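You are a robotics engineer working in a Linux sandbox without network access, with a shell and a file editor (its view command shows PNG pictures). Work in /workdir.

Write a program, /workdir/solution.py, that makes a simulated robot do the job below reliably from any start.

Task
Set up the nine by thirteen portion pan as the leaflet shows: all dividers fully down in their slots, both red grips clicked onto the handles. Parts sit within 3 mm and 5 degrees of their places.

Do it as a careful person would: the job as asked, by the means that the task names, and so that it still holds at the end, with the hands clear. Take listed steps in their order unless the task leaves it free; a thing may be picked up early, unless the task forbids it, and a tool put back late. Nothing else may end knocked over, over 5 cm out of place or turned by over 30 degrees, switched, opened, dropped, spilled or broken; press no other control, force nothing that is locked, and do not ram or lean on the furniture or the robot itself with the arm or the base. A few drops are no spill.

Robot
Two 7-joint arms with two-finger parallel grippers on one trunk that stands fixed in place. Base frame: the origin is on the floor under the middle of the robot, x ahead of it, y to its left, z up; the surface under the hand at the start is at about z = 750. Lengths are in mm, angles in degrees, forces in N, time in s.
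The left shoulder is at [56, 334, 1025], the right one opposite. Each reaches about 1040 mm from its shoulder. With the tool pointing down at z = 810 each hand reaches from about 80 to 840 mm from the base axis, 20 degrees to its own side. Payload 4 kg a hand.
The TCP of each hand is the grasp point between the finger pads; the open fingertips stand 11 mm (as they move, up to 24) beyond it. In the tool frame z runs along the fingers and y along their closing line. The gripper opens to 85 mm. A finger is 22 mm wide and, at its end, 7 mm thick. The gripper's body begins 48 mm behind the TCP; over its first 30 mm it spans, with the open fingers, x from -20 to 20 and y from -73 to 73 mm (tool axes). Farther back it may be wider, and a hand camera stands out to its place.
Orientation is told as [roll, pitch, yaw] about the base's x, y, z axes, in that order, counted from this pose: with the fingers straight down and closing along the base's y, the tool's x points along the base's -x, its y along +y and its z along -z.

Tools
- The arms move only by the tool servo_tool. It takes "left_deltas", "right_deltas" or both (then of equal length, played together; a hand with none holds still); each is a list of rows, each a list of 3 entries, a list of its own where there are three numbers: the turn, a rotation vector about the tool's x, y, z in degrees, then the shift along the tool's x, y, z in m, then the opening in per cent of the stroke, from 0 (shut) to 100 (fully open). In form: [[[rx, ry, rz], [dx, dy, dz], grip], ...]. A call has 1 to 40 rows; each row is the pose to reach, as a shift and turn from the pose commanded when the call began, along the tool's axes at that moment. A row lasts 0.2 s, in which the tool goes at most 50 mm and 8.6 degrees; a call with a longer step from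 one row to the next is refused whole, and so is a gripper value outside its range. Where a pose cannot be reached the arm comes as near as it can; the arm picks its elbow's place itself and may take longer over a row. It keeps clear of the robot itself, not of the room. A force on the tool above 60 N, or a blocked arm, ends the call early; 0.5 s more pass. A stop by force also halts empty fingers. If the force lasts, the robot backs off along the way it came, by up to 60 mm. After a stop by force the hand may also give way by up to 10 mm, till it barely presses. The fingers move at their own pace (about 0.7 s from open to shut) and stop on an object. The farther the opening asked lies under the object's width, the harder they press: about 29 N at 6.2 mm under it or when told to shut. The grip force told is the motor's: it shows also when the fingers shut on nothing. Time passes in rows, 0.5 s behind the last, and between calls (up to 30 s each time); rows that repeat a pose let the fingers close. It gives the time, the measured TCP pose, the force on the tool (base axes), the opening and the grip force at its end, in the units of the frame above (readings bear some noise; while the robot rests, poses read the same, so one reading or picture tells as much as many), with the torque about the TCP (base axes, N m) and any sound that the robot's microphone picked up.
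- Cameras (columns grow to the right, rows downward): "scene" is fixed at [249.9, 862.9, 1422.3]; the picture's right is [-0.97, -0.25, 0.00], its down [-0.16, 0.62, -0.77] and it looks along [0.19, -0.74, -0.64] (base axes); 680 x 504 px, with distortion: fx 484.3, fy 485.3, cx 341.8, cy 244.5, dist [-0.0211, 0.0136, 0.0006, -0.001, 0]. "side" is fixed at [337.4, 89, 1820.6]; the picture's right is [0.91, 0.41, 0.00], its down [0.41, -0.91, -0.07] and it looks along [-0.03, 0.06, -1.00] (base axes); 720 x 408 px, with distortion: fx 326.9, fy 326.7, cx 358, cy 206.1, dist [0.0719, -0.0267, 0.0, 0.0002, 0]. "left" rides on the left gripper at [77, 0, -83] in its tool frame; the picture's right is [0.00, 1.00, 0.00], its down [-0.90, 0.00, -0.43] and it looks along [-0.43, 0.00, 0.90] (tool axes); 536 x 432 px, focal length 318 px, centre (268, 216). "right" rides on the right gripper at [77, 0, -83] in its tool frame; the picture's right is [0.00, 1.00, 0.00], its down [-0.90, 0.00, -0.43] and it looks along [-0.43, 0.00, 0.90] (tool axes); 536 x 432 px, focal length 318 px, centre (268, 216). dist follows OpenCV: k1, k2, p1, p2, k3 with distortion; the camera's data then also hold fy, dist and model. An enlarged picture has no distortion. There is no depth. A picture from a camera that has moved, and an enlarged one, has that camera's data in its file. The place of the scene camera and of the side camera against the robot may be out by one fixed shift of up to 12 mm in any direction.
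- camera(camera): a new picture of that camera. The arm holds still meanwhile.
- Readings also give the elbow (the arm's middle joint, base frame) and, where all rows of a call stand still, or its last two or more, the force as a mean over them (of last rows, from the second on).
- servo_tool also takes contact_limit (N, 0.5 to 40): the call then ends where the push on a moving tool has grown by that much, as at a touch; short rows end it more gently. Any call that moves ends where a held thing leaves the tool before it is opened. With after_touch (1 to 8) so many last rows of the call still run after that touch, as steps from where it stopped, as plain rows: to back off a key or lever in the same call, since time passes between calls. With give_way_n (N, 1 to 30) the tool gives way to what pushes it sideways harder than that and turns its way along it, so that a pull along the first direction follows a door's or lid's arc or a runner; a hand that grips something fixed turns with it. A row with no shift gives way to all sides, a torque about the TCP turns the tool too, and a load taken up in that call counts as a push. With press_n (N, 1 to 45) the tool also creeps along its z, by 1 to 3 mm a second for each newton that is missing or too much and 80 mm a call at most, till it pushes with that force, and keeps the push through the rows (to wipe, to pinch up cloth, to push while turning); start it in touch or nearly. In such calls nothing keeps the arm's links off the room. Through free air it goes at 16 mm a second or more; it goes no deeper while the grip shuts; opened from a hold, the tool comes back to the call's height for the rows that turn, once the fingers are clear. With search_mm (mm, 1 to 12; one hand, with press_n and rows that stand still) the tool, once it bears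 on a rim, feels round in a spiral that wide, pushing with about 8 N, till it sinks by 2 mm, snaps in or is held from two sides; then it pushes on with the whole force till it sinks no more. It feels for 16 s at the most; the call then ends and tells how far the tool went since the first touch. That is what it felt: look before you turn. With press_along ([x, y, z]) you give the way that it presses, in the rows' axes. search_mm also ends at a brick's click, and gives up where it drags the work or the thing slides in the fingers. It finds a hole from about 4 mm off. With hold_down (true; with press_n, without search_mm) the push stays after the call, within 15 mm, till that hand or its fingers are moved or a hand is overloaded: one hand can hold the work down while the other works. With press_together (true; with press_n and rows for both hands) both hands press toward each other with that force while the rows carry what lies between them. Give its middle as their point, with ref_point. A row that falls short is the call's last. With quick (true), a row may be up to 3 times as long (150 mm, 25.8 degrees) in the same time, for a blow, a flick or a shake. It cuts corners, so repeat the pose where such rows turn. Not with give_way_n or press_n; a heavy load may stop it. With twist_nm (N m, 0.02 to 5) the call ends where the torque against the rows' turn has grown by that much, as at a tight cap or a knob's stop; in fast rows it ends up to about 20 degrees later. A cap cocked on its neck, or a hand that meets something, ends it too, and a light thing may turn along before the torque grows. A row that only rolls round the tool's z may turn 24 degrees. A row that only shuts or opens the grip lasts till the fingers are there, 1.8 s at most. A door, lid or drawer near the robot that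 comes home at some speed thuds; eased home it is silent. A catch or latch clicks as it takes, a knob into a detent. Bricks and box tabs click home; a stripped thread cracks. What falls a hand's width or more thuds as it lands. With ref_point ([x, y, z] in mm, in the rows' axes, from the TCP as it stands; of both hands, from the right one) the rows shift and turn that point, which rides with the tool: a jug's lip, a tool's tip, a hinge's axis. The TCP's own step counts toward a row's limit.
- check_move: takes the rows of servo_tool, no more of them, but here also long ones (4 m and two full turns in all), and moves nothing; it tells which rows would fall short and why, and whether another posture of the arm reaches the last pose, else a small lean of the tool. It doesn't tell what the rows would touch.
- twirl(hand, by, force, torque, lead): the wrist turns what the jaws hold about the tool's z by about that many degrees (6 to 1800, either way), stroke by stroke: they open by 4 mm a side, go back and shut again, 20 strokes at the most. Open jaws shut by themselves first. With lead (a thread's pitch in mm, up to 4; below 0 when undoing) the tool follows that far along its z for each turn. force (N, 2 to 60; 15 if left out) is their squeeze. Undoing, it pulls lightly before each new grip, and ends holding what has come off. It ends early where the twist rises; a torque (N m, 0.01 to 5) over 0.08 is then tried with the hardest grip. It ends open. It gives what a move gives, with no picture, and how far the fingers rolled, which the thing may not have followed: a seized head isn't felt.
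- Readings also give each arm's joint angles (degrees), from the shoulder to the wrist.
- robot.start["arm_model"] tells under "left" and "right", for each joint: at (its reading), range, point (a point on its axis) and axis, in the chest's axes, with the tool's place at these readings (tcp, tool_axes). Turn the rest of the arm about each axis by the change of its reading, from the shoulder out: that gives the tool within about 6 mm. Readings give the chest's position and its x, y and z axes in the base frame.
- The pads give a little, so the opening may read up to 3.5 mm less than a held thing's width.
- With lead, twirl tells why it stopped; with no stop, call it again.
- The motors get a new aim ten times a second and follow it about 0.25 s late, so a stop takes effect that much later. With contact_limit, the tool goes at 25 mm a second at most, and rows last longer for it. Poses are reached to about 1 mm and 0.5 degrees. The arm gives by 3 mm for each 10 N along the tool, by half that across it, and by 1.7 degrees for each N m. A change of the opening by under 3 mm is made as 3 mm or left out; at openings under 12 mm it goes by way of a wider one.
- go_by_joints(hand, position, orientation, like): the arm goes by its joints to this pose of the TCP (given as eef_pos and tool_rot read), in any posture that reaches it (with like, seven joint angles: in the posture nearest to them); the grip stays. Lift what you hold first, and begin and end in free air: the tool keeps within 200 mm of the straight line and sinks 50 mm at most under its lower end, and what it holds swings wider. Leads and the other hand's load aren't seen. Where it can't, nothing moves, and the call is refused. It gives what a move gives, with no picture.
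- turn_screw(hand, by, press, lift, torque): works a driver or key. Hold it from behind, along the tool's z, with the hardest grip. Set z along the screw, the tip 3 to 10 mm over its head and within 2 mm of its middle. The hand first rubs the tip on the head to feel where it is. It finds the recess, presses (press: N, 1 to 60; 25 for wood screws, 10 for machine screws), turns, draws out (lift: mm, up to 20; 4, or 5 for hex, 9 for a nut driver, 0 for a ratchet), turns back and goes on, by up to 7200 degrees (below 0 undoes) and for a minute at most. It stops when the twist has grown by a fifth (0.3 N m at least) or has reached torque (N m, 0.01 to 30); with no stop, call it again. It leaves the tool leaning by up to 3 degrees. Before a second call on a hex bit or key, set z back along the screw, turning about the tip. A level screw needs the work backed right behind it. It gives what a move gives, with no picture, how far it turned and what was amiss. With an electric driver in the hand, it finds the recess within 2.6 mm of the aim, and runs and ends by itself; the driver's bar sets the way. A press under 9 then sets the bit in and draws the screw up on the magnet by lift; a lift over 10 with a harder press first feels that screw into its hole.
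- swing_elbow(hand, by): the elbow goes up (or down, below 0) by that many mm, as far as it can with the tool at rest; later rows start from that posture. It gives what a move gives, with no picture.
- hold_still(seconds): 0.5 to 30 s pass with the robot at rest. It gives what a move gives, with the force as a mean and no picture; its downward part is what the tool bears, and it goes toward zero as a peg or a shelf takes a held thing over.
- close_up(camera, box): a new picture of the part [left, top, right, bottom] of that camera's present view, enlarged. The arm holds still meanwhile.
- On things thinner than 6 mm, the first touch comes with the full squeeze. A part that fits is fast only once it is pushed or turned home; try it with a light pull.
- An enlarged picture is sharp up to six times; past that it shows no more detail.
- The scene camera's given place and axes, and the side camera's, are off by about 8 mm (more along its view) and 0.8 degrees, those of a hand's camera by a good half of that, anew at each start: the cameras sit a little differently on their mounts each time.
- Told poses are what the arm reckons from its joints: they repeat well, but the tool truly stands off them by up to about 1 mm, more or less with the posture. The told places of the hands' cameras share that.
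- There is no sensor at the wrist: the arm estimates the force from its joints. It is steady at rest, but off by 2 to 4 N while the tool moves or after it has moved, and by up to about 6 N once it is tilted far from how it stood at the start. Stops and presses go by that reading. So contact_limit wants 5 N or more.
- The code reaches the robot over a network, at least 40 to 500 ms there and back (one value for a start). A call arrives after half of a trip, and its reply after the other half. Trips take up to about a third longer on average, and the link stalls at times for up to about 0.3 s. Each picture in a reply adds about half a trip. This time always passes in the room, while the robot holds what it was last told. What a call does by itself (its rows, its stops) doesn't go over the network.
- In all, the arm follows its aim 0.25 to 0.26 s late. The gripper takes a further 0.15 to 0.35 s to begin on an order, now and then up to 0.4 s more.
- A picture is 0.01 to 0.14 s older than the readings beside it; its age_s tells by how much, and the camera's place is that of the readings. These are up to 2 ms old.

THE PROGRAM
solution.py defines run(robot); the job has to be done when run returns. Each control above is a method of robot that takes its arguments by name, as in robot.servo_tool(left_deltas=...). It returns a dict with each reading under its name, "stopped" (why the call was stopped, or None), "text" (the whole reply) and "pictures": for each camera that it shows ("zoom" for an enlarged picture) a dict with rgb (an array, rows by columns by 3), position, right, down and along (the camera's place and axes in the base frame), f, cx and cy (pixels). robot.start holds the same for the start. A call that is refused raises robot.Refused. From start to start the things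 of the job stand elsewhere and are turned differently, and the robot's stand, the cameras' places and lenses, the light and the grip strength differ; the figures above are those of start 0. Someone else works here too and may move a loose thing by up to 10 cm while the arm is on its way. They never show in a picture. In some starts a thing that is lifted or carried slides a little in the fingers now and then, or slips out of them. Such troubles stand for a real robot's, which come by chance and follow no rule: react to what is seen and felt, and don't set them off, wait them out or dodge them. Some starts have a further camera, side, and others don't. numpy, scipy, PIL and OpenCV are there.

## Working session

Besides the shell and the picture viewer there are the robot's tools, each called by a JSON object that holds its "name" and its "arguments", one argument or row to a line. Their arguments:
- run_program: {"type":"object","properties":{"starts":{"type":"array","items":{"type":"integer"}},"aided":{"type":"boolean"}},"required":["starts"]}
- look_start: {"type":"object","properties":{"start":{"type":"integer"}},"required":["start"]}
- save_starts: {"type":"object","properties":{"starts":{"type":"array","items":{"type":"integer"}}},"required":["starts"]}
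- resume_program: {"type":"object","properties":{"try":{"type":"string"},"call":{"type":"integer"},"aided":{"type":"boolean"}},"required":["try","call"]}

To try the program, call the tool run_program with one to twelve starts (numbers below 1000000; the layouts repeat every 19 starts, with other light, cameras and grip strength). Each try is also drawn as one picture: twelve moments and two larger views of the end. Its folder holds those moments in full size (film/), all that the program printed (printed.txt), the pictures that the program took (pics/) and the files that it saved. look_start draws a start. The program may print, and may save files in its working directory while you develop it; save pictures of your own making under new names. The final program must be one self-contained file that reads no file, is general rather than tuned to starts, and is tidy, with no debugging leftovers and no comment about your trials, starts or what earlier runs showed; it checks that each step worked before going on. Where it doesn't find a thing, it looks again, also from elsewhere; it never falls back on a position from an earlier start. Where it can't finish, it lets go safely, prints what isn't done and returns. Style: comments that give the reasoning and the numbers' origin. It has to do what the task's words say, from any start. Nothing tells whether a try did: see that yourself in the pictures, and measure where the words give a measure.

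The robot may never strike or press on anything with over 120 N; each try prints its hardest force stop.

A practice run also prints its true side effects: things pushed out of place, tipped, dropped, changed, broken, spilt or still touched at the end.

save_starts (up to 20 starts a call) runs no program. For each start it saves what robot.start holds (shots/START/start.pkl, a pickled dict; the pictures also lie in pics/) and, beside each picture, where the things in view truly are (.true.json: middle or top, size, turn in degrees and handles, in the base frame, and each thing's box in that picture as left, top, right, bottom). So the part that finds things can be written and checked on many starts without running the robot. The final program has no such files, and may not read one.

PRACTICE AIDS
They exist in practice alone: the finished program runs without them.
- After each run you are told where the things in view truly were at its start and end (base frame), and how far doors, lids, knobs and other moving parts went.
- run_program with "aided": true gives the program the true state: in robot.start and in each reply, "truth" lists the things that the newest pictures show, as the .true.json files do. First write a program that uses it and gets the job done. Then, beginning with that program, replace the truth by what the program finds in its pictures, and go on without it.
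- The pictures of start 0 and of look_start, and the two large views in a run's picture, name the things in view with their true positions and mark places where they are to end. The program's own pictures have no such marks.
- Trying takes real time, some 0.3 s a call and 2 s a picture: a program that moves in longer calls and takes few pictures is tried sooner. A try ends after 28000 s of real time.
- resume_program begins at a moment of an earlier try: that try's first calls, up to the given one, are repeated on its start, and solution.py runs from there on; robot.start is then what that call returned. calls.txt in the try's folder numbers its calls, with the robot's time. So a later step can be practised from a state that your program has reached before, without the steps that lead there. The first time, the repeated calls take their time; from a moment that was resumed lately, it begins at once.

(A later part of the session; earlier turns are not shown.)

```bash
cd /workdir && cat src/g_job.py | sed -n 1,420p
```

```text
# ---------------------------------------------------------------- the job

CARRY = 75.0    # a divider over its seat: the lower edge clears the rim by 25 mm
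ENTRY = 54.0    # the lower edge is 4 mm over the rim
ENGAGED = 38.0  # the ends are in the slots' mouths
TRIES = 12      # for each part
# Matches of an outline: an upright divider mirrors the wood and reaches 0.5, one that lies 0.55 or more.
FAINT, PLAIN = 0.44, 0.54


class Job:
    def __init__(self, robot):
        self.link = Link(robot)
        self.left, self.right = self.hands = Hand(self.link, "left"), Hand(self.link, "right")
        self.left.other, self.right.other = self.right, self.left
        self.pan = None
        self.racked = {LONG: [], SHORT: []}  # poses, nearest to the pan first
        self.racks = {}                      # blocks of each rack
        self.loose = []                      # poses of the grips that are still to be fitted
        self.done = []                       # kind and slot of what is in place
        self.lost = None                     # the last known pose of a part that has been moved, but is not in place
        self.tried = []                      # tool poses of grasps that failed on the present part
        self.misfit = False                  # that part stands at its place, but has failed the check
        self.clicks = 0                      # clicks heard before it was last taken
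        self.disturbed = False               # a part has been dropped since the dividers were checked

    def blocks(self):
        """The boxes of the racks, and of the parts whose places are known."""
        parts = [(kind, self.pan @ slot) for kind, slot in self.done] + [(GRIP, pose) for pose in self.loose]
        parts += [(kind, pose) for kind, poses in self.racked.items() for pose in poses]
        return sum(self.racks.values(), []) + [put(pose, kind.corners) for kind, pose in parts]

    def ground(self, floor=BOARD_Z):
        return Ground(self.pan, self.blocks(), floor)

    @property
    def holder(self):
        return next((hand for hand in self.hands if hand.load), None)

    # ---- looking

    def look(self, hand, position, yaw=180, lean=0):
        """A picture from about that place; the camera comes nearer to the shoulder if it must."""
        pose = eye_pose(np.array(position, float), yaw, lean)
        reach = hand.to_wrist(pose)
        hand.travel(shifted(pose, -unit(reach) * max(0, norm(reach) - SPAN[1])), opening=STROKE, rest=1)
        return hand.picture().hide(hand.other)

    def nearer_hand(self, point):
        return self.left if point[1] > 0 else self.right

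    def find_pan(self, hand):
        for position in ([540, 80, 1300], [460, 250, 1300], [460, -100, 1300], [660, 80, 1300]):
            pan = search_pan(self.look(hand, position))
            if pan is not None:
                return pan
        raise Trouble("the pan was not found")

    def survey(self):
        # From the start the hands may stand close together, so the outer one leaves first.
        for hand in sorted(self.hands, key=lambda h: -h.side * h.aim[1, 3]):
            hand.unwind()
        self.pan = self.find_pan(self.left)
        for hand in self.hands:
            # Turning about the vertical shows the mount's shift, moving sideways its roll.
            s = hand.side
            places = (([20, 130 * s, 380], 180, 0), ([50, 40 * s, 300], 180, 15), ([-20, -90 * s, 380], 180, 0),
                      ([-30, 20 * s, 370], 135 * s, 0), ([-30, 0, 350], 90 * s, 0))
            views = [self.look(hand, self.pan[:3, 3] + place, yaw, lean) for place, yaw, lean in places]
            pan = calibrate(hand, views, self.pan)
            print(hand.name, "lens", hand.lens, pan[:2, 3], bearing(pan[:3, 0]))  # DEV
            if hand is self.left:
                self.pan = pan
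            else:
                hand.offset = (self.pan - pan)[:3, 3]
                hand.aim = shifted(hand.aim, hand.offset)
        self.look_at_rack(self.right, SHORT)
        self.look_for_grips(self.right)
        self.look_at_rack(self.left, LONG)

    def check_pan(self, hand):
        """Measures the pan anew from above, for it may have been moved."""
        for _ in range(3):
            view = self.look(hand, put(self.pan, [-30, 30 * hand.side, 380]))
            pan = fit_pan(view, self.pan)
            if pan is not None:
                print("pan moved", (inv(self.pan) @ pan)[:2, 3], round(bearing((inv(self.pan) @ pan)[:3, 0]), 2))  # DEV
                self.pan = pan
                return view
            self.pan = self.find_pan(hand)
        raise Trouble("the pan's rim could not be measured")

    def look_at_rack(self, hand, kind):
        """Finds the dividers of this kind that stand in their rack."""
        side, stray = 1 if kind is LONG else -1, self.lost is not None
        count = len(kind.slots) - sum(done is kind for done, _ in self.done) - stray
        places = [put(self.pan, [x, y * side, 0]) for x, y in ((-80, 310), (-80, 400), (40, 330), (-80, -310))]
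        if self.racked[kind]:
            places.insert(0, np.mean(self.racked[kind], 0)[:3, 3])
        poses = []
        for place in places:
            view = self.look(hand, [place[0] - 10, place[1], RACK_TOP + 330])
            spread = np.array([0.3, 0.6, 0.1, 0.1, 0.05, 0.2])
            poses = max(poses, [refine(kind, pose, [view], spread, 5)[0] for pose in standing(view, kind, self.pan)], key=len)
            if len(poses) >= count or stray:
                break
        print("RACK", kind.name, len(poses), "of", count)  # DEV
        if stray:
            # They are taken from the pan's side, so the stray one is the nearest; it may also hide another.
            poses = poses[len(poses) - count:] if len(poses) >= count else self.racked[kind]
        self.racked[kind] = poses
        if poses:
            last = poses[-1]
            self.racks[kind] = rack_blocks(kind, last if put(inv(last), self.pan[:3, 3])[1] > 0 else last @ HALF_TURN)

    def look_for_grips(self, hand):
        """Finds the grips that are not on a handle yet, from right to left."""
        fitted = [put(self.pan, slot[:3, 3]) for kind, slot in self.done if kind is GRIP]
        self.loose = []
        for x, y in ((-120, 0), (-120, 220), (-120, -220), (0, 0)):
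            for pose in red_places(self.look(hand, put(self.pan, [x, y, 420]), lean=10), self.pan):
                known = fitted + [other[:3, 3] for other in self.loose]
                if len(known) < 2 and all(norm((pose[:3, 3] - place)[:2]) > 30 for place in known):
                    self.loose.append(pose)
            if len(self.loose) + len(fitted) == 2:
                break
        self.loose.sort(key=lambda pose: pose[1, 3])

    def views_of(self, hand, kind, rough, wishes):
        """Pictures of a part at about this pose, from about the wished directions."""
        views = []
        for pose in viewpoints(hand, rough[:3, 3], 270 if kind is GRIP else 370, wishes, self.ground()):
            if hand.visit(pose):
                view = hand.close_up(put(rough, kind.corners * [1.6, 3, 3])) if kind is GRIP else hand.picture()
                views.append(view.hide(hand.other))
        if len(views) < 2:
            raise Trouble(f"the {hand.name} camera can't get near the {kind.name}")
        return views

    def locate(self, hand, kind, rough):
        """The pose of a part that lies in any way at about this pose, and how well it fits the pictures."""
        along, across = level([0, 0, 0], bearing(rough[:3, 0]))[:3, :2].T
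        if kind is GRIP:
            part, score = seek_grip(self.views_of(hand, kind, rough, [UP, UP + along, UP - along]), rough[:3, 3])
        else:
            views = self.views_of(hand, kind, rough, [UP] + [UP + 0.6 * way for way in (across, -across, along, -along)])
            part, score = seek_divider(kind, views, rough, pan_blocks(self.pan) + handle_blocks(self.pan) + self.blocks())
        print("SEEN", kind.name, put(inv(self.pan), part[:3, 3]), "x", part[:3, 0], "z", part[:3, 2], round(score, 2), truth_near(kind, part))  # DEV
        return part, score

    def find_stray(self, hand, kind):
        """Looks for a divider that is not in its rack: where it was last, and then all over the board."""
        places = [self.pan @ level([x, y, 0], 45) for x, y in ((-40, 0), (-80, 260), (-80, -260), (-200, 0))]
        best = (None, FAINT)
        for place in [self.lost] * (self.lost is not None) + places:
            # It is measured well only near the middle of the pictures.
            for _ in range(2):
                rough = level([*place[:2, 3], BOARD_Z + 35], bearing(place[:3, 0]))
                place, score = self.locate(hand, kind, rough)
                if score < FAINT or gap(place, rough)[0] < 110:
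                    if score > (FAINT if gap(place, rough)[0] < 60 and abs(place[2, 2]) > 0.8 else PLAIN):
                        return place
                    best = max(best, (place, score), key=lambda fit: fit[1])
                    break
        if best[0] is None:
            raise Trouble(f"the {kind.name} was not found")
        return best[0]

    def find(self, hand, kind):
        """The pose of the part that comes next."""
        if kind is GRIP:
            self.look_for_grips(hand)
            if self.loose:
                # The handles are fitted from right to left, too; but a lost grip comes first.
                k = 0 if self.lost is None else np.argmin([gap(pose, self.lost)[0] for pose in self.loose])
                part, score = self.locate(hand, kind, self.loose.pop(k))
                if score > FAINT:
                    return part
            raise Trouble("the grip was not found")
        self.look_at_rack(hand, kind)
        if self.lost is None and self.racked[kind]:
            return self.racked[kind].pop(0)
        self.look_for_grips(hand)
        self.lost = self.find_stray(hand, kind)
        return self.lost

    # ---- taking

    def fetch(self, kind, slot):
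        """Finds the next part and takes it; returns the hand that has it, or None if it has fallen into place."""
        seat = self.pan @ slot
        expected = (self.loose if kind is GRIP else self.racked[kind])[:1]
        grasp = self.lost is None and expected and choose_grasp(self.hands, kind, expected[0], seat, Ground(self.pan, []))
        hand = grasp.hand if grasp else self.nearer_hand((seat if self.lost is None else self.lost)[:3, 3])
        hands = self.hands
        for _ in range(6):
            self.check_pan(hand)
            part, seat = self.find(hand, kind), self.pan @ slot
            if lies_in(kind, part, seat) and not self.misfit:
                return None
            ground = self.ground(min(BOARD_Z, put(part, kind.corners)[:, 2].min() + 3))
            grasp = choose_grasp(hands, kind, part, seat, ground, self.tried)
            if grasp is None:
                hand, hands = self.drag(kind, part, ground), self.hands
            elif grasp.hand is hand:
                break
            else:
                # Each hand goes by its own camera, for the two arms' readings differ a little.
                hand, hands = grasp.hand, [grasp.hand]
        else:
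            raise Trouble(f"the {kind.name} can't be got into the open")
        hold = grasp.hold  # DEV
        print("PICK", kind.name, hand.name, part[:3, 3], dict(roll=hold.roll, along=hold.along, lean=hold.lean, depth=hold.depth, skew=round(grasp.skew)))  # DEV
        stray = self.lost is not None
        self.take(grasp, kind, part)
        self.misfit, self.clicks = False, self.link.clicks
        stops = [shifted(hand.aim, shift) for shift in way_out(hand, ground)]
        stops.append(hand.raised((stops or [hand.aim])[-1]))
        if not hand.move(*stops, step=15, rest=1, **({"contact_limit": 20} if stray else {})):
            self.lost = hand.pose @ hand.held
            self.tried.append(part @ grasp.pose)
            self.release(hand, -50 * hand.aim[:3, 2])
            raise Trouble(f"the {kind.name} is caught under something")
        return hand

    def drag(self, kind, part, ground):
        """Presses on a part that leaves no room for the fingers, and draws it into the open."""
        hand, tool, width, shift = choose_drag(self.hands, kind, part, ground)
        print("DRAG", hand.name, put(inv(part), tool[:3, 3]), width, shift)  # DEV
        self.lost = part
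        hand.travel(shifted(tool, UP * 60), opening=width, rest=2)
        hand.go(shifted(tool, UP * 20), step=15)
        # The pads hold better on the part than the part does on wood.
        if not hand.move(shifted(tool, -UP * 20), step=2, contact_limit=6):
            hand.move(press_n=10, rest=3)
            # Arm and fingers bend by some millimetres before the part moves.
            hand.move(shifted(hand.aim, shift + unit(shift) * (3 + width / 6)), step=5, rest=1, press_n=10)
            self.lost = shifted(part, shift)
        hand.go(shifted(hand.aim, UP * 60), step=20)
        return hand

    def last_look(self, hand, kind, hold, part):
        """Corrects the part's pose across the fingers, and makes sure that it is still there."""
        if kind is GRIP:
            view = hand.close_up(put(part, kind.corners * 1.4)).hide(hand.other)
            # One picture tells where it is across the line of sight, and how it is turned about it.
            sight = np.abs(hold.pose[:3, 2])
            seen, share = fit_grip(part, [view], np.r_[2 - 1.95 * sight, 0.05 + 2 * sight])
            there = share > 0.4 and gap(seen, part)[0] < 8
            print("last look", (inv(part) @ seen)[:3, 3], round(share, 2))  # DEV
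        else:
            view = hand.picture().hide(hand.other)
            spread = [1, 0.1, 1, 0.1, 0.3, 0.05] if hold.pinch else [0.1, 1, 0.1, 0.1, 0.05, 0.3]
            seen, score = refine(kind, part, [view], np.array(spread))
            there = max(score, match(kind, seen[None], [view], kind.lengthwise)[0]) > 0.3
            print("last look", (inv(part) @ seen)[:3, 3], round(score, 2), match(kind, seen[None], [view], kind.lengthwise))  # DEV
        if not there:
            raise Trouble(f"the {kind.name} is no longer where it was")
        return seen

    def take(self, grasp, kind, part):
        """Closes the fingers on the part."""
        hand, hold = grasp.hand, grasp.hold
        self.tried.append(part @ grasp.pose)
        hand.travel(backed(part @ grasp.pose, 90 if hand.other.load else 55), opening=grasp.opening, rest=2)
        part = self.last_look(hand, kind, hold, part)
        goal = backed(part @ grasp.pose, -6 * hold.shallow)
        hand.go(backed(goal, hold.depth + 20), step=15)
        free = hand.move(goal, step=2 if hold.pinch else 5, contact_limit=7)
        short = gap(goal, hand.pose)[0]
        if not free and short > (hold.depth + 7 if hold.pinch else 0.4 * hold.depth):
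            hand.go(backed(hand.aim, 50), step=15)
            raise Trouble(f"the fingers met something on their way to the {kind.name}")
        # The tips come forward as they shut: on a surface they have to ride along it.
        riding = {"press_n": 10, "rest": 4} if hold.shallow or (hold.pinch and not free) else {}
        if riding:
            hand.move(**riding)
        hand.move(opening=hold.closed, **riding)
        self.lost = part
        if not (hold.width + hold.closed) / 2 < hand.width < hold.width + 3 + 0.4 * abs(grasp.skew):
            hand.move(opening=grasp.opening)
            hand.go(backed(hand.aim, 50), step=15)
            raise Trouble(f"the fingers missed the {kind.name}")
        self.tried.pop()
        hand.load, hand.hold = kind, hold
        hand.held = inv(hand.pose) @ part if hold.pinch else inv(backed(hold.pose, short))

    def release(self, hand, way):
        """Opens the fingers and draws them away by this vector."""
        opening = hand.hold.opening + 4 * hand.hold.pinch
        hand.load = None
        hand.move(opening=opening)
        hand.go(shifted(hand.aim, way), step=15)

    def measure_grip(self, hand):
        """Measures how the grip sits in the fingers, which fix its two sides; returns how far it has pivoted."""
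        guess = hand.pose @ hand.held
        closing = np.abs(hand.held[1, :3])
        view = hand.close_up(put(guess, GRIP.corners * 1.3))
        seen, share = fit_grip(guess, [view], np.r_[[4, 0.5, 0.5] * (1 - 0.6 * closing), 0.1 + 0.2 * closing],
                               squash=1 - closing * (1 - hand.width / hand.hold.width))
        print("in hand", (inv(guess) @ seen)[:3, 3], turn_vector((inv(guess) @ seen)[:3, :3]), round(share, 2), truth_near(GRIP, seen))  # DEV
        if share < 0.3:
            return 0.0
        hand.held = inv(hand.pose) @ seen
        return turn_vector((inv(guess) @ seen)[:3, :3])[1]

    def locate_held(self, holder, towards):
        """Measures the held part with the other hand's camera, which looks from about that direction."""
        kind = holder.load
        if kind is GRIP:
            self.measure_grip(holder)
        guess = holder.pose @ holder.held
        wishes = [towards + UP * 0.3, towards + UP + 0.7 * guess[:3, 0], towards + UP - 0.7 * guess[:3, 0], UP]
        views = self.views_of(holder.other, kind, guess, wishes)
        if kind is GRIP:
            part, score = fit_grip(guess, views, np.array([3, 3, 3, 1, 3, 3]))
        else:
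            # This also checks the side of the notches.
            fits = [fit_held(kind, holder.pose, guess @ frame(R=turn(X * roll)), views) for roll in (0, 180)]
            part, score = fits[int(fits[1][1] > fits[0][1] + 0.04)]
        print("HELD", (inv(guess) @ part)[:3, 3], turn_vector((inv(guess) @ part)[:3, :3]), round(score, 2), truth_near(kind, part))  # DEV
        if score < FAINT or gap(part, guess)[0] > 40:
            raise Trouble(f"the {kind.name} was not seen in the {holder.name} hand")
        holder.held = inv(holder.pose) @ part
        holder.hold = min((hold for hold in kind.holds if hold.width == holder.hold.width),
                          key=lambda hold: sum(gap(hold.pose, inv(holder.held))))
        return part

    def pass_on(self, giver, seat):
        """The other hand takes the part, with a hold that suits its seat if there is one."""
        taker, kind, ground = giver.other, giver.load, self.ground()
        taker.park()
        hold = next_hold(inv(giver.held), giver.width, seat_costs(taker, kind, seat, ground))[0]
        if hold is None:
            others = {hold: [(abs(hold.along) + abs(hold.lean), None)] for hold in kind.holds if hold.depth > 10}
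            hold = next_hold(inv(giver.held), giver.width, others)[0]
        giving, taking = meeting(giver, hold, ground)
        giver.travel(giving, step=30, swing=6, rest=1)
        part = self.locate_held(giver, -taking[:3, 2])
        grasp = choose_grasp([taker], kind, part, seat, ground, self.tried)
        if grasp is None:
            raise Trouble(f"the {kind.name} can't be taken from the {giver.name} hand")
        hold = grasp.hold  # DEV
        print("PASS", taker.name, dict(roll=hold.roll, along=hold.along, lean=hold.lean, depth=hold.depth, skew=round(grasp.skew)))  # DEV
        self.take(grasp, kind, part)
        self.release(giver, -60 * giver.aim[:3, 2])
        giver.park()
        return taker

    # ---- dividers

    def post_watcher(self, holder, plate):
        """Takes the other hand's camera to where it watches a divider: broadside, 35 degrees off the vertical.

        From there the top edge is bright, and no other edge of the pan lines up with it.
        """
        watcher, options = holder.other, []
        for end, side, slant in itertools.product((np.eye(4), HALF_TURN), (-35, 35), both(0, 10, 20)):
            pose = plate @ end @ frame(UP * HALF_HEIGHT, turn(X * side) @ turn(Y * slant)) @ eye_pose(UP * 380, 180)
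            crowded = max(0, 30 - watcher.room([pose]))
            options.append((watcher.strain(pose) + crowded + 0.3 * abs(slant) + 0.02 * gap(pose, watcher.aim)[1], pose))
        print("post cost", round(min(o[0] for o in options), 1))  # DEV
        if not any(watcher.visit(pose) for _, pose in sorted(options, key=lambda option: option[0])[:4]):
            raise Trouble(f"the {watcher.name} camera can't get near the divider")

    def watch(self, holder, **ranges):
        """Measures how the divider sits in the fingers, from an enlarged picture of each half.

        Returns by how many degrees it has pivoted.
        """
        kind, guess = holder.load, holder.pose @ holder.held
        views = [holder.other.close_up(put(guess, grid((end * 25, end * (kind.half + 30)), [0], (-50, 35)))).hide(holder)
                 for end in (-1, 1)]
        plate, score = fit_in_plane(kind, guess, views, **ranges)
        # The same pictures show the walls at its ends; measuring from them cancels the camera's errors.
        along, misses = guess[:3, 0], []
        for view in views:
            edges = RimEdges(view.without(put(plate, kind.corners)), self.pan, 8)
            ends = np.abs(edges.outward @ self.pan[:3, :3].T @ along) > 0.9
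            if ends.sum() > 8:
                here, there = edges.misses(self.pan)[ends], edges.misses(shifted(self.pan, along))[ends]
                misses.append(np.median(here / (here - there)))
        # The fingers fix the divider's plane; it can only have slid within that.
        change = inv(guess) @ shifted(plate, -along * np.mean(misses or [0]))
        pivot = turn_vector(change[:3, :3])[1]
        print("watch", change[:3, 3], turn_vector(change[:3, :3]), round(score, 2), "rim", np.array(misses))  # DEV
        if not misses or np.abs(misses).max() > 4:
            raise Trouble("the pan is not where it was")
        if score < FAINT - 0.08:
            raise Trouble(f"the {kind.name} is not where it was in the fingers")
        holder.held = nudged(holder.held, np.r_[change[0, 3], 0, change[2, 3], 0, pivot, 0])
        return pivot

    def insert(self, hand, seat, doubtful):
        """Lowers the held divider into its slot; if it is doubtful how it is held, that is measured first."""
        def wanted(height):
            return shifted(seat, UP * height + seat[:3, 0] * bias)

        def height():
            return (hand.pose @ hand.held)[2, 3] - seat[2, 3]

        bias = 0.0
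        hand.travel(wanted(CARRY) @ inv(hand.held), step=30, swing=6, rest=1)
        if doubtful:
            hold = hand.hold
            self.locate_held(hand, seat[:3, 1] * np.sign(seat[:3, 1] @ hand.other.to_wrist(hand.aim)) * -1)
            if hand.hold.roll != hold.roll:
                raise Trouble("the divider is upside down")
            hand.go(wanted(CARRY) @ inv(hand.held), step=10, swing=3, rest=1)
        self.post_watcher(hand, wanted(ENTRY))
        for _ in range(5):
            self.watch(hand, slide=10, sink=12, pivot=8)
            hand.go(wanted(ENTRY) @ inv(hand.held), step=6, swing=1.5, rest=1)
            for _ in range(3):
                self.watch(hand, slide=4, sink=6, pivot=3)
                error = inv(wanted(ENTRY)) @ hand.pose @ hand.held
                print("entry error", error[:3, 3], turn_vector(error[:3, :3]))  # DEV
```

```bash
cd /workdir && sed -n 420,620p src/g_job.py
```

```text
                print("entry error", error[:3, 3], turn_vector(error[:3, :3]))  # DEV
                if abs(error[0, 3]) < 0.6 and abs(turn_vector(error[:3, :3])[1]) < 0.6:
                    break
                hand.aim = shifted(hand.aim, 0.6 * (hand.pose - hand.aim)[:3, 3])
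                hand.go(wanted(ENTRY) @ inv(hand.held), step=2, swing=1, rest=1)
            free = hand.move(shifted(hand.aim, UP * (ENGAGED - ENTRY)), step=2, rest=1, contact_limit=7)
            pivot = self.watch(hand, slide=4, sink=8, pivot=7)
            if free and abs(pivot) < 1.2:
                break
            print("CAUGHT", free, pivot)  # DEV
            # An end that is caught on the rim stays up, so the divider stands too far towards it.
            bias += 0.8 * np.sign(pivot) * (abs(pivot) > 0.8)
            hand.go(shifted(hand.aim, UP * (CARRY - ENGAGED - 5)), step=8)
        else:
            raise Trouble("the divider does not enter its slot")
        hand.move(shifted(hand.aim, -UP * (height() - 5)), step=4, contact_limit=10)
        hand.move(shifted(hand.aim, -UP * (height() + 2.5)), step=1, contact_limit=8)
        print("seat", height())  # DEV
        self.release(hand, UP * 60)

    def press(self, kind, seat, along, force):
        """Presses on the part's top with shut fingers; returns how far above its place it is there."""
        options, ground = [], self.ground()
        for hand, lean, facing in itertools.product(self.hands, both(0, 8, 16, 24), (1, -1)):
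            tool = seat @ Hold(kind.size, 0, along, lean, facing, 0, width=0).pose
            strain = hand.strain(np.array([tool, shifted(tool, UP * 90)])).max()
            cost = (5 * strain + 0.5 * abs(lean) + 0.1 * sum(gap(tool, hand.aim)) + 0.03 * abs(hand.roll(tool))
                    + ground.risk([shifted(tool, UP * 1.5)], [0]))
            options.append((cost, hand, tool))
        _, hand, tool = min(options, key=lambda option: option[0])
        hand.travel(shifted(tool, UP * 50), opening=0)
        if hand.move(shifted(tool, UP * 5), step=4, contact_limit=8) or force > 10:
            hand.move(shifted(hand.aim, -UP * (8 + 0.4 * force)), step=1, contact_limit=force)
        height = hand.pose[2, 3] - tool[2, 3]
        print("PRESS", hand.name, along, round(height, 1))  # DEV
        hand.go(shifted(hand.aim, UP * 50), step=25)
        return height

    # ---- grips

    def click_on(self, hand, seat):
        """Presses the held grip onto its handle."""
        hand.travel(shifted(seat, UP * 36) @ inv(hand.held), step=30, swing=6, rest=1)
        self.measure_grip(hand)
        for _ in range(3):
            hand.go(shifted(seat, UP * 15) @ inv(hand.held), step=5, swing=2, rest=1)
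            self.measure_grip(hand)
            hand.aim = shifted(hand.aim, 0.6 * (hand.pose - hand.aim)[:3, 3])
            hand.go(shifted(seat, UP * 12) @ inv(hand.held), step=2, swing=1, rest=1)
            # It snaps on at 15 to 23 N, and the arm gives by 8 mm until then.
            hand.move(shifted(hand.aim, -UP * 28), step=1, contact_limit=28)
            print("clicks", self.link.clicks - self.clicks, (hand.pose @ hand.held)[2, 3] - seat[2, 3])  # DEV
            pivot = self.measure_grip(hand)
            if self.link.clicks > self.clicks or abs(pivot) < 4:
                break
            # It has 2 mm of play between the handle's arms; an end that lands on one stays up.
            seat = shifted(seat, seat[:3, 0] * 2 * np.sign(pivot))
            hand.go(shifted(hand.aim, UP * 18), step=3)
        self.release(hand, UP * 60)

    # ---- one part

    def check_divider(self, kind, seat):
        """Feels whether the divider is down at both ends, and presses it home if it is not."""
        for force in (8, 20, 20):
            if max(abs(self.press(kind, seat, along, force)) for along in both(kind.half - 27)) < 2:
                return True
        return False

    def check_grip(self, hand, seat):
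        """Whether the grip is on its handle and has clicked; without the click it sits only 1 mm higher."""
        views = self.views_of(hand, GRIP, seat, [UP + seat[:3, 0], UP - seat[:3, 0]])
        part, share = fit_grip(seat, views, np.array([3, 3, 3, 0.3, 3, 3]))
        print("CHECK", (inv(seat) @ part)[:3, 3], turn_vector((inv(seat) @ part)[:3, :3]), round(share, 2), truth_near(GRIP, part))  # DEV
        if share < FAINT or not lies_in(GRIP, part, seat):
            return False
        for along in both(0, 25):
            if self.link.clicks == self.clicks:
                self.press(GRIP, seat, along, 30)
        return self.link.clicks > self.clicks

    def place(self, kind, slot):
        """One try at putting the next part in this slot."""
        hand, doubtful = self.holder, self.holder is not None
        if doubtful:
            hand.park()
            self.check_pan(hand.other)
        else:
            hand = self.fetch(kind, slot)
        seat = self.pan @ slot
        for _ in range(4):
            if self.holder is None:
                break
            ways = seat_costs(hand, kind, seat, self.ground(), [hand.hold]).get(hand.hold)
            if not ways:
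                hand, doubtful = self.pass_on(hand, seat), False
                continue
            end = min(ways, key=lambda way: way[0] + 0.2 * gap(hand.pose @ hand.held, way[1])[1])[1]
            if kind is GRIP:
                self.click_on(hand, end)
            else:
                self.insert(hand, end, doubtful)
        if self.holder:
            raise Trouble(f"no hand got a hold on the {kind.name} that suits its place")
        self.lost = seat
        hand = hand or self.nearer_hand(seat[:3, 3])
        if not (self.check_grip(hand, seat) if kind is GRIP else self.check_divider(kind, seat)):
            self.misfit = True
            raise Trouble(f"the {kind.name} is not home in its place")

    def put_down(self, hand):
        """Lays the held part down: a divider aslant over the pan, which it spans, and a grip before the pan."""
        part, ground = hand.pose @ hand.held, self.ground()
        spots = grid([-175], span(-200, 200, 25)) if hand.load is GRIP else grid([0], [0])
        options = []
        for (x, y), yaw in itertools.product(spots, span(0, 345, 15)):
            moved = level(put(self.pan, [x, y, 0]), yaw) @ frame(-part[:3, 3] * [1, 1, 0]) @ hand.pose
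            points = put(moved @ hand.held, hand.load.cloud)
            tool = shifted(moved, -UP * ground.over(points).min())
            askew = abs(wrap(bearing((inv(self.pan) @ tool @ hand.held)[:3, 0]), 90)) > 8
            if hand.load is GRIP or askew:
                options.append((5 * hand.strain(tool) + tool[2, 3] + 0.05 * sum(gap(tool, hand.aim))
                                + min(ground.risk([tool], [hand.hold.opening]), 200), tool))
        tool = min(options, key=lambda option: option[0])[1]
        hand.travel(shifted(tool, UP * 30))
        hand.move(shifted(tool, -UP * 10), step=3, contact_limit=6)
        self.lost = hand.pose @ hand.held
        self.release(hand, UP * 60)

    def recover(self, trouble, again):
        """Gets the hands clear after a failed try; a part that has failed again is laid down."""
        if isinstance(trouble, Dropped):
            hand = trouble.hand
            self.lost, self.disturbed = hand.pose @ hand.held, True
            hand.move(opening=hand.hold.opening)
            hand.move(backed(hand.aim, 30), shifted(backed(hand.aim, 30), UP * 40), step=20)
        if self.left.load and self.right.load:
            self.release(self.left, -60 * self.left.aim[:3, 2])
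        if self.holder:
            self.holder.other.park()
            if again:
                self.put_down(self.holder)

    def fill(self, kind, slot):
        """Puts a part in this slot, trying again after whatever goes wrong."""
        trouble, had_it = None, False
        for _ in range(TRIES):
            try:
                if trouble:
                    print(f"{trouble}; trying again")
                    again, had_it = had_it, self.holder is not None and not had_it
                    self.recover(trouble, again)
                self.place(kind, slot)
            except Trouble as new:
                trouble = new
            else:
                self.done.append((kind, slot))
                self.lost, self.tried, self.misfit, self.clicks = None, [], False, self.link.clicks
                return
        raise trouble

    def leave(self):
        """Lays down what is still held, and takes the hands away."""
        for step in [lambda: self.holder and self.put_down(self.holder), self.left.park, self.right.park]:
            try:
                step()
            except Trouble as trouble:
                print(trouble)


def lies_in(kind, part, seat):
    """Whether the part stands in its place or right over it, so that it only needs pressing down."""
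    error = inv(seat) @ part
    ends = put(error, [[-kind.half, 0, 0], [kind.half, 0, 0]])
    return abs(error[0, 3]) < 3 and np.abs(ends[:, 1]).max() < 3 and ends[:, 2].max() < 15 and error[2, 2] > 0.96


def run(robot):
    job = Job(robot)
    try:
        job.survey()
        for kind in (LONG, SHORT, GRIP):
            for slot in kind.slots:
                job.fill(kind, slot)
        print("All nine dividers are down in their slots and both grips have clicked on.")
    except Trouble as trouble:
        missing = [f"{len(kind.slots) - sum(done is kind for done, _ in job.done)} x {kind.name}" for kind in (LONG, SHORT, GRIP)]
        print(f"Stopped, as {trouble}. Not in place: {', '.join(missing)}.")
    job.leave()
```

```bash
cd /workdir && cat src/f_plan.py; cat src/dev.py src/x_force.py src/x_loop.py src/x_dump.py; cat key.sh ln.sh
```

```text
# ---------------------------------------------------------------- where there is room

def block(pose, middle, half):
    """The corners of a box, given in the pose's frame."""
    return put(pose, grid(*[(-v, v) for v in half]) + middle)


def pan_blocks(pan):
    """Floor, walls and the pairs of ribs that make the slots."""
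    blocks = [block(pan, [0, 0, PAN_FLOOR / 2], [*RIM, PAN_FLOOR / 2])]
    for s in (-1, 1):
        blocks += [block(pan, [s * RIM[0], 0, RIM_TOP / 2], [1.5, RIM[1], RIM_TOP / 2]),
                   block(pan, [0, s * RIM[1], RIM_TOP / 2], [RIM[0], 1.5, RIM_TOP / 2])]
        blocks += [block(pan, [x, s * (RIM[1] - 4.5), 23], [4.5, 3.5, 23]) for x in LONG_AT]
        blocks += [block(pan, [s * (RIM[0] - 4.5), y, 23], [3.5, 4.5, 23]) for y in SHORT_AT]
    return blocks


def handle_blocks(pan):
    reach = (HANDLE_Y - RIM[1]) / 2
    return ([block(pan, [0, y, HANDLE_Z], [HANDLE_HALF + 3, 3, 3]) for y in both(HANDLE_Y)] +
            [block(pan, [x, y, HANDLE_Z], [3, reach, 3]) for x, y in grid(both(HANDLE_HALF), both(RIM[1] + reach))])


def rack_blocks(kind, last):
    """The rack's 8 mm base and its two rows of posts, from the pose of its outermost divider.

    last's y axis points along the rack, towards the pan.
    """
    half = (len(kind.slots) - 1) * kind.pitch / 2
    return [block(last, [0, half, -27], [95, half + 15, 4])] + [
        block(last, [x, k * kind.pitch, -20], [6, 7, 11]) for x in both(85) for k in range(len(kind.slots))]


class Ground:
    """How high things stand, on a 1 mm grid in the pan's frame."""

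    CORNER, SHAPE = np.array([-450, -650]), (900, 1300)

    def __init__(self, pan, blocks, floor=BOARD_Z):
        self.pan = pan
        # The leaflet leans back at 54 degrees, from 150 mm behind the pan's middle at the nearest.
        leaflet = np.clip(TABLE_Z + 1.37 * (np.arange(self.SHAPE[0]) + self.CORNER[0] - 150), floor, TABLE_Z + 265)
        self.solid = np.maximum(self.tops(pan_blocks(pan) + blocks), leaflet[:, None].astype(np.float32))
        self.height = np.maximum(self.solid, self.tops(handle_blocks(pan)))
        self.tight, self.wide = (cv2.dilate(self.height, np.ones((size, size), np.uint8)) for size in (5, 13))

    def tops(self, blocks):
        height = np.zeros(self.SHAPE, np.float32)
        for corners in sorted(blocks, key=lambda corners: corners[:, 2].max()):
            cv2.fillConvexPoly(height, cv2.convexHull(self.cells(corners)[:, ::-1].copy()), corners[:, 2].max())
        return height

    def cells(self, points):
        cells = np.rint(put(inv(self.pan), points)[..., :2] - self.CORNER)
        return np.clip(cells, 0, np.array(self.SHAPE) - 1).astype(np.int32)

    def over(self, points, height=None):
        """How high the points are over what is under them."""
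        cells = self.cells(points)
        return points[..., 2] - (self.height if height is None else height)[cells[..., 0], cells[..., 1]]

    def clashes(self, points):
        """How many of a part's points lie in something; under the handles there is room."""
        under = (points[..., 2] < BOARD_Z + HANDLE_Z - 6) & (self.over(points, self.solid) > -2.5)
        return ((self.over(points) < -2.5) & ~under).sum(-1)

    def risk(self, poses, widths):
        """A cost for the gripper at these poses and openings: 0 with 6 mm to spare, inf with under 2."""
        points = np.concatenate([put(T, gripper_skin(round(width))) for T, width in zip(poses, widths)])
        points = points[points[:, 2] < TABLE_Z + 270]
        if self.over(points, self.tight).min() < 0:
            return np.inf
        return 12.0 * (self.over(points, self.wide).min() < 0)


def apart(first, first_width, second, second_width):
    """The least distance between two grippers, as the second one comes in along its fingers."""
    skin = gripper_skin(round(second_width))
    points = np.concatenate([put(inv(first) @ backed(second, back), skin) for back in (0, 20, 45)])
    return gripper_tree(round(first_width)).query(points, distance_upper_bound=20)[0].min()


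@functools.lru_cache(None)
def gripper_tree(width):
    return cKDTree(gripper_skin(width))


# ---------------------------------------------------------------- choosing a hold

HAND_OVER_COST = 100.0


def seat_costs(hand, kind, seat, ground, holds=None):
    """For each hold with which this hand can put the part in: a cost, and the seat (end for end or not)."""
    found = {}
    for hold, end in itertools.product(kind.holds if holds is None else holds, (seat, seat @ HALF_TURN)):
        tool = end @ hold.pose
        if hold.roll == 0 and tilt(tool[:3, 2]) < 31:
            strain = hand.strain(np.array([tool, shifted(tool, UP * 80)])).max()
            if strain < 15:
                cost = (5 * strain + 0.03 * abs(hand.roll(tool)) + 0.3 * abs(hold.lean) + 40 * (hold.along / kind.half) ** 2
                        + ground.risk([shifted(tool, UP * 1.5)], [hold.opening]))
                if cost < np.inf:
                    found.setdefault(hold, []).append((cost, end))
    return found


def next_hold(tool, width, finals):
    """The cheapest of the final holds that leaves room for a gripper at tool (in the part's frame), and its cost."""
    along = (tool[:3, 3] + tool[:3, 2] * 15)[0]
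    costs = {hold: min(cost for cost, _ in ways) + 25 - hold.depth for hold, ways in finals.items()}
    for hold in sorted(costs, key=costs.get):
        if abs(hold.along - along) > 32 and apart(tool, width + 14, hold.pose, hold.opening + 6) > 9:
            return hold, costs[hold]
    return None, HAND_OVER_COST


class Grasp:
    """A hold, taken skew by some degrees about the part's length; the part rights itself in the fingers."""

    def __init__(self, hand, hold, skew):
        self.hand, self.hold, self.skew = hand, hold, skew
        swing = frame(hold.middle) @ frame(R=turn(X * skew)) @ frame(-hold.middle)
        slant = abs(np.sin(np.radians(skew)))
        # A pinch has to reach down to the lower edge; other holds open wider instead.
        self.pose = backed(swing @ hold.pose, -HALF_HEIGHT * slant * hold.pinch)
        self.opening = hold.opening + hold.depth * slant * (not hold.pinch)


def upright_skew(part):
    """The skew that sets a tool upright."""
    return wrap(-np.degrees(np.arctan2(part[2, 1], part[2, 2])), 90)


def grasp_risk(grasp, tool, ground):
    # The tips of a shallow pinch are meant to touch down.
    low = backed(tool, 3) if grasp.hold.shallow else tool
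    return ground.risk([low, low, backed(tool, 25), backed(tool, 60)], [grasp.hold.width] + [grasp.opening] * 3)


def choose_grasp(hands, kind, part, seat, ground, tried=()):
    """The easiest way to take the part, counting what it then takes to put it in; None if there is none."""
    finals = {hand: seat_costs(hand, kind, seat, ground) for hand in (hands[0], hands[0].other)}
    giver = hands[0].other if hands[0].other.load else None
    spare = functools.lru_cache(None)(lambda hand, hold: next_hold(hold.pose, hold.width, finals[hand])[1])
    upright = upright_skew(part)
    skews = both(0, 15, 30, 45) + ([upright] if abs(upright) > 2 else [])
    options = []
    for hand, skew in itertools.product(hands, skews):
        grasps = [Grasp(hand, hold, skew) for hold in kind.holds
                  if not (hold.pinch and (giver or abs(skew) > 31)) and tilt((part @ hold.pose)[:3, 2]) < 125]
        tools = part @ np.array([grasp.pose for grasp in grasps])
        strains = np.max([hand.strain(T) for T in (tools, backed(tools, 60), frame(UP * 70) @ tools)], 0)
        for grasp, tool, strain, slant in zip(grasps, tools, strains, tilt(tools[:, :3, 2])):
            if strain < 15 and slant < (100 if giver else 65):
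                hold = grasp.hold
                cost = (5 * strain + 0.03 * abs(hand.roll(tool)) + 0.005 * slant ** 2 + 0.03 * skew ** 2
                        + (0.8 if hold.pinch else 0.1) * abs(hold.along) - hold.depth
                        + (1.5 * (35 - abs(hold.lean)) if hold.shallow else 0.2 * abs(hold.lean))
                        + 0.03 * abs(tool[1, 3] - hand.shoulder[1])
                        + 25 * sum(gap(tool, before)[0] < 10 and gap(tool, before)[1] < 10 for before in tried))
                ways = [cost + 0.2 * gap(part, end)[1] for cost, end in finals[hand].get(hold, [])]
                options.append((cost + min(ways + [HAND_OVER_COST]), bool(ways), grasp, tool))
    best = (np.inf, None)
    for cost, final, grasp, tool in sorted(options, key=lambda option: option[0]):
        if cost > best[0]:
            break
        hand, hold = grasp.hand, grasp.hold
        cost += grasp_risk(grasp, tool, ground)
        if cost < best[0] and giver and apart(giver.pose, giver.width + 14, tool, grasp.opening) < 6:
            continue
        if cost < best[0] and not final:
            cost += spare(hand.other, hold)
        best = min(best, (cost, grasp), key=lambda option: option[0])
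    return best[1]


def way_out(hand, ground):
    """The shifts that bring the hand's part to where it can go straight up, as it may lie under a handle."""
    points, skin = put(hand.pose @ hand.held, hand.load.cloud), put(hand.pose, gripper_skin(round(hand.width)))

    def cost(stops):
        way = path([frame()] + [frame(stop) for stop in stops + [stops[-1] + UP * 60]], 4, 1)
        shifts = np.array([T[:3, 3] for T in way])[:, None]
        knocks = (ground.over(skin[skin[:, 2] < RACK_TOP] + shifts) < -3).any()
        return max(0, ground.clashes(points + shifts).max() - ground.clashes(points)) + 50 * knocks + 0.02 * norm(stops[-1])

    if cost([np.zeros(3)]) < 1:
        return []
    # The heights are those that clear the board, a rack's base and its posts.
    return min(([UP * height, UP * height + distance * slid(ground.pan, [0, 0, way])[:3, 0]]
                for height, distance, way in grid((3, 12, 27), (0, 15, 25, 40, 60), range(0, 360, 45))), key=cost)


def choose_drag(hands, kind, part, ground):
    """For a part that can't be taken: a hand, its pose and opening to press on it, and the shift into the open."""
    heading, points = level(part[:3, 3], bearing(part[:3, 0])), put(part, kind.cloud)
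    grasps = [Grasp(None, hold, skew) for hold in kind.holds for skew in {0, round(upright_skew(part))}
              if abs(hold.lean) == 25 * hold.shallow and abs(hold.along) < 27 and hold.depth < 16]
    grasps = [grasp for grasp in grasps if tilt((part @ grasp.pose)[:3, 2]) < 40]
    drags = []
    for way in range(0, 360, 30):
        for distance in span(4, 200, 4):
            shift = slid(heading, [0, 0, way])[:3, 0] * distance
            # The board ends 230 mm before the pan's middle.
            if ground.clashes(points + shift) > ground.clashes(points) + 4 or put(inv(ground.pan), part[:3, 3] + shift)[0] < -205:
                break
            risk = min([grasp_risk(grasp, shifted(part @ grasp.pose, shift), ground) for grasp in grasps] + [100])
            # If no place within a straight line is open, a long drag at least gives a new outlook.
            drags.append((4 * risk + distance if risk < 100 else 700 - distance, shift))
            if risk == 0:
                break
    presses = []
    for hand, along, across, yaw, lean, width in itertools.product(
            hands, both(0, 0.15, 0.3, 0.5, 0.7), both(0, 0.45), (90, -90), both(0, 15), (30, 0)):
        tips = put(part, [along * kind.half, 0, across * kind.size[2]])
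        R = heading[:3, :3] @ pointing(yaw, lean)
        tool = frame(tips + UP * (kind.size[1] + 3 + FINGER_HALF * abs(R[2, 0])) - R[:, 2] * tip_length(width), R)
        cost = (5 * hand.strain(tool) + 0.03 * abs(hand.roll(tool)) + 40 * abs(along) + 30 * abs(across) + abs(lean)
                + 0.5 * width + 0.03 * abs(tool[1, 3] - hand.shoulder[1]))
        presses.append((cost, hand, tool, width))
    presses = [press for press in sorted(presses, key=lambda press: press[0])
               if press[0] < 150 and ground.risk([press[2]], [press[3]]) < np.inf]
    for _, shift in sorted(drags, key=lambda drag: drag[0]):
        for _, hand, tool, width in presses:
            way = path([tool, shifted(tool, shift)], 8, 1)
            if hand.strain(way[-1]) < 15 and ground.risk(way, [width] * len(way)) < np.inf:
                return hand, tool, width, shift
    raise Trouble(f"the {kind.name} can't be taken where it lies")


def meeting(giver, hold, ground):
    """The giver's pose, low over the pan, in which the other hand can take the part with this hold."""
    taker, options = giver.other, []
    for x, y, yaw, roll in grid((-80, -30, 0), (-50, 0, 50), span(0, 330, 30), span(0, 345, 15)):
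        part = ground.pan @ level([x, y, 0], yaw) @ frame(R=turn(X * roll))
        giving, taking = part @ inv(giver.held), part @ hold.pose
        slants = tilt(np.array([giving[:3, 2], taking[:3, 2]]))
        if slants.max() < 95:
            corners = np.r_[put(part, giver.load.corners), put(giving, HAND_CORNERS), put(taking, HAND_CORNERS)]
            lift = frame(UP * (CARRY_Z + 10 - corners[:, 2].min()))
            giving, taking = lift @ giving, lift @ taking
            cost = (5 * (giver.strain(giving) + taker.strain(np.array([taking, backed(taking, 90)])).max())
                    + 0.005 * slants @ slants + 0.2 * abs(wrap(yaw, 180)) + 0.1 * abs(x) + 0.05 * gap(giving, giver.aim)[1]
                    + 0.05 * (abs(giver.roll(giving)) + abs(taker.roll(taking))))
            options.append((cost, giving, taking))
    for cost, giving, taking in sorted(options, key=lambda option: option[0])[:40]:
        if (taker.room([backed(taking, 90)], giving) > 22 and ground.risk([giving, backed(taking, 90)], [60, 30]) == 0
                and giver.can_reach(giver.way_to(giving))):
            return giving, taking
    raise Trouble("the hands can't meet to pass the part")


def viewpoints(hand, target, distance, wishes, ground):
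    """Tool poses from which the camera sees the target from about the wished directions, in a handy order."""
    # The target shows 10 degrees over the picture's middle, clear of the fingers.
    above, places = eye_pose(UP * distance, 0, 10), []
    theirs, radii = hand.other.balls()
    for slant, azimuth in [(0, 0)] + grid((15, 30, 42, 54), span(0, 340, 20)).tolist():
        swing = turn(turn(UP * azimuth) @ Y * slant)
        sight = target + np.outer(span(30, distance, 4), swing @ UP)
        hidden = ground.over(sight).min() < 0 or (norm(sight[:, None] - theirs[2:22]) - radii[2:22]).min() < 5
        poses = np.array([frame(target, swing @ turn(UP * spin)) @ above for spin in range(0, 360, 30)])
        leaning_back = (hand.to_elbow(poses)[:, :2] * unit(hand.to_wrist(poses)[:, :2])).sum(1) < 20
        costs = (3 * hand.strain(poses) + 0.06 * np.abs(hand.roll(poses)) + 0.002 * tilt(poses[:, :3, 2]) ** 2
                 + 6 * leaning_back + 25 * hidden + 0.4 * np.maximum(0, 20 - hand.bend(poses)))
        for k in np.argsort(costs)[:5]:
            clear = ground.over(put(poses[k], HAND_CORNERS)).min() > 50
            if costs[k] < 60 and clear and (not hand.other.load or hand.room([poses[k]]) > 30):
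                places.append((costs[k], swing @ UP, poses[k]))
                break
    chosen = []
    for wish in wishes:
        if places:
            _, direction, pose = min(places, key=lambda place: place[0] + np.degrees(norm(place[1] - unit(wish))))
            places = [place for place in places if np.degrees(norm(place[1] - direction)) > 18]
            chosen.append(pose)
    return min(itertools.permutations(chosen),
               key=lambda order: sum(gap(a, b)[1] for a, b in zip((hand.aim,) + order, order)))


# ======== development harness ========
import builtins, pickle, time, traceback
_LOG = open('log.txt', 'w')
def print(*a):
    builtins.print(*a, file=_LOG, flush=True)
np.set_printoptions(legacy="1.25", precision=1, suppress=True, linewidth=200)
class Spy:
    def __init__(s, robot):
        s.r = robot; s.start = robot.start; s.Refused = robot.Refused; s.n = 0; s.truth = robot.start.get('truth'); s.f = open('replies.pkl', 'wb'); s.hook = None
        pickle.dump(robot.start, s.f)
    def __getattr__(s, name):
        def call(**kw):
            if s.hook: s.hook(s, name, kw)
            try: o = getattr(s.r, name)(**kw)
            except s.Refused as e:
                print('   REFUSED', name, e); pickle.dump(('refused', name, str(e)), s.f); raise
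            s.n += 1
            keep = dict(o)
            if name not in ('camera', 'close_up'): keep['pictures'] = {}
            pickle.dump((s.n, name, kw, keep), s.f); s.f.flush()
            if o.get('truth') is not None and name in ('camera', 'close_up'): s.truth = o['truth']
            h = kw.get('hand') or kw.get('camera') or ('left' if 'left_deltas' in kw else 'right')
            extra = [l[:160] for l in o['text'].split('\n') if not l.startswith(('left', 'right', 'chest', 'time_s'))]
            if name in ('servo_tool', 'go_by_joints'):
                opt = {k: v for k, v in kw.items() if k in ('contact_limit', 'press_n', 'give_way_n')}
                print(f"   #{s.n} {o['time_s']:.0f}s {h[0]} {name[:2]}", np.array(o[h + '_eef_pos']), np.round(o[h + '_tool_rot']).astype(int), 'F', np.round(o[h + '_wrist_force']).astype(int), 'w', o[h + '_grip_width'], 'q', np.round(o[h + '_joint angles']).astype(int), opt or '', extra or '')
            elif name == 'check_move': print(f"   #{s.n} check {h[0]}", extra)
            else: print(f"   #{s.n} {name} {h}", kw.get('box', ''), [l for l in extra if 'heard' in l] or '')
            return o
        return call
def truth_near(kind, part):
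    ts = [t for t in (SPY.truth or []) if kind.name in t['name'] and 'holder' not in t['name']]
    if not ts: return ''
    t = min(ts, key=lambda t: norm(t['centre'] - part[:3, 3]))
    return 'err %s tilt %s' % (np.round(part[:3, 3] - t['centre']).astype(int), t['tilt'])
_run = run
SPY = None
def run(robot):
    global SPY
    SPY = Spy(robot); t = time.process_time()
    if 'dev_setup' in globals(): dev_setup(SPY)
    try: _run(SPY)
    except Exception: print(traceback.format_exc()); builtins.print(traceback.format_exc()[-600:])
    builtins.print(''.join(l for l in open('log.txt') if 'again' in l or l.startswith(('Stopped','All nine')))[-900:])
    print('cpu', round(time.process_time() - t))


# dev: forced drops
DROP = dict(armed=False, left=0)
def freeze(v): return dict(rgb=v.rgb.astype(np.uint8),told=v.told,f=v.f,centre=v.centre,open=v.open,lens=v.hand.lens,offset=v.hand.offset,name=v.hand.name)
_init=Job.__init__
def init(self,robot):
    global JOB,RNG
    _init(self,robot); JOB=self; RNG=np.random.default_rng(int(robot.start['pictures']['left']['rgb'].sum())+SEED)
Job.__init__=init
def arm(kind):
    DROP.update(armed=True,left=float(RNG.uniform(*RANGE[kind.name])),kind=kind)
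def hook(spy,name,kw):
    if name!='servo_tool' or not DROP['armed']: return
    h=JOB.left if 'left_deltas' in kw else JOB.right
    if h.load is not DROP['kind'] or h.other.load: return
    rows=kw[h.name+'_deltas']; last=np.zeros(3)
    for k,r in enumerate(rows):
        DROP['left']-=np.linalg.norm(np.array(r[1])*1000-last); last=np.array(r[1])*1000
        if DROP['left']<0:
            new=[list(q) for q in rows[:k+2]]; new+=[list(new[-1]) for _ in range(3)]
            for q in new[k:]: q[2]=(h.hold.width+7)/.85
            new+=[[new[-1][0],new[-1][1],0.0] for _ in range(5)]
            kw[h.name+'_deltas']=new[:40]; kw.pop('contact_limit',None); DROP['armed']=False; print('FORCED DROP row',k,'of',len(rows)); return
def dev_setup(spy): spy.hook=hook
SEED=2
RANGE={'long divider':(20,330),'short divider':(20,330),'grip':(20,200)}
_fill=Job.fill
PLAN={}
def fill(self,kind,slot):
    if not PLAN: PLAN.update({LONG:set(RNG.choice(3,1)),SHORT:set(RNG.choice(6,2,False)),GRIP:set(RNG.choice(2,1))})
    if sum(k is kind for k,_ in self.done) in PLAN[kind]: arm(kind)
    _fill(self,kind,slot); DROP['armed']=False
Job.fill=fill


# dev: samples for offline work
def _freeze(v): return dict(rgb=v.rgb.astype(np.uint8),told=v.told,f=v.f,centre=v.centre,open=v.open,lens=v.hand.lens,offset=v.hand.offset,name=v.hand.name)
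_seek=seek_divider
def seek_divider(kind,views,rough,known):
    r=_seek(kind,views,rough,known)
    pickle.dump(dict(kind=kind.name,views=[_freeze(v) for v in views],rough=rough,known=known,result=r,truth=SPY.truth),open(f'seek{SPY.n:04d}.pkl','wb')); return r
_choose=choose_grasp
def choose_grasp(hands,kind,part,seat,ground,tried=()):
    r=_choose(hands,kind,part,seat,ground,tried); j=DUMP['job']
    if j.lost is not None: pickle.dump(dict(kind=kind.name,part=part,seat=seat,pan=j.pan,blocks=j.blocks(),tried=tried,hands=[h.name for h in hands],giver=j.holder and (j.holder.name,j.holder.pose,j.holder.width)),open(f'plan{SPY.n:04d}.pkl','wb'))
    return r
DUMP={}
_survey=Job.survey
def survey(self): DUMP['job']=self; _survey(self)
Job.survey=survey
#!/bin/bash
# key.sh run [from] [to]: key lines, each with the last call number before it
awk '/^   #/{n=$1} /^(CHECK|SEEN|PICK|DRAG|HELD|PASS|FORCED|CAUGHT|Trace|Stopped|clicks)|again|Error/{print n, $0}' runs/$1/log.txt | sed -E "s/ divider//; s/'//g; s/; trying again/ !!/; s/ +/ /g; s/\[ /[/g; s/ \]/]/g; s/: / /g; s/,//g" | grep -v -E "PICK (long|short) .* 79[23].[0-9]?\] .roll 0" | sed -n "${2:-1},${3:-200}p" | cut -c1-130
#!/bin/bash
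# ln.sh run first last : log lines between two call numbers
awk -v a=$2 -v b=$3 '/^   #/{n=substr($1,2)+0} n>=a&&n<=b' runs/$1/log.txt | sed -E 's/the force on the tool changed by as much as.*/contact/; s/; the commanded pose is now.*//; s/ q \[[^]]*\]//; s/ +/ /g; s/\[ /[/g; s/\{.contact_limit.: ([0-9]+)\}/cl\1/; s/ se / /' | cut -c1-${4:-150}
```

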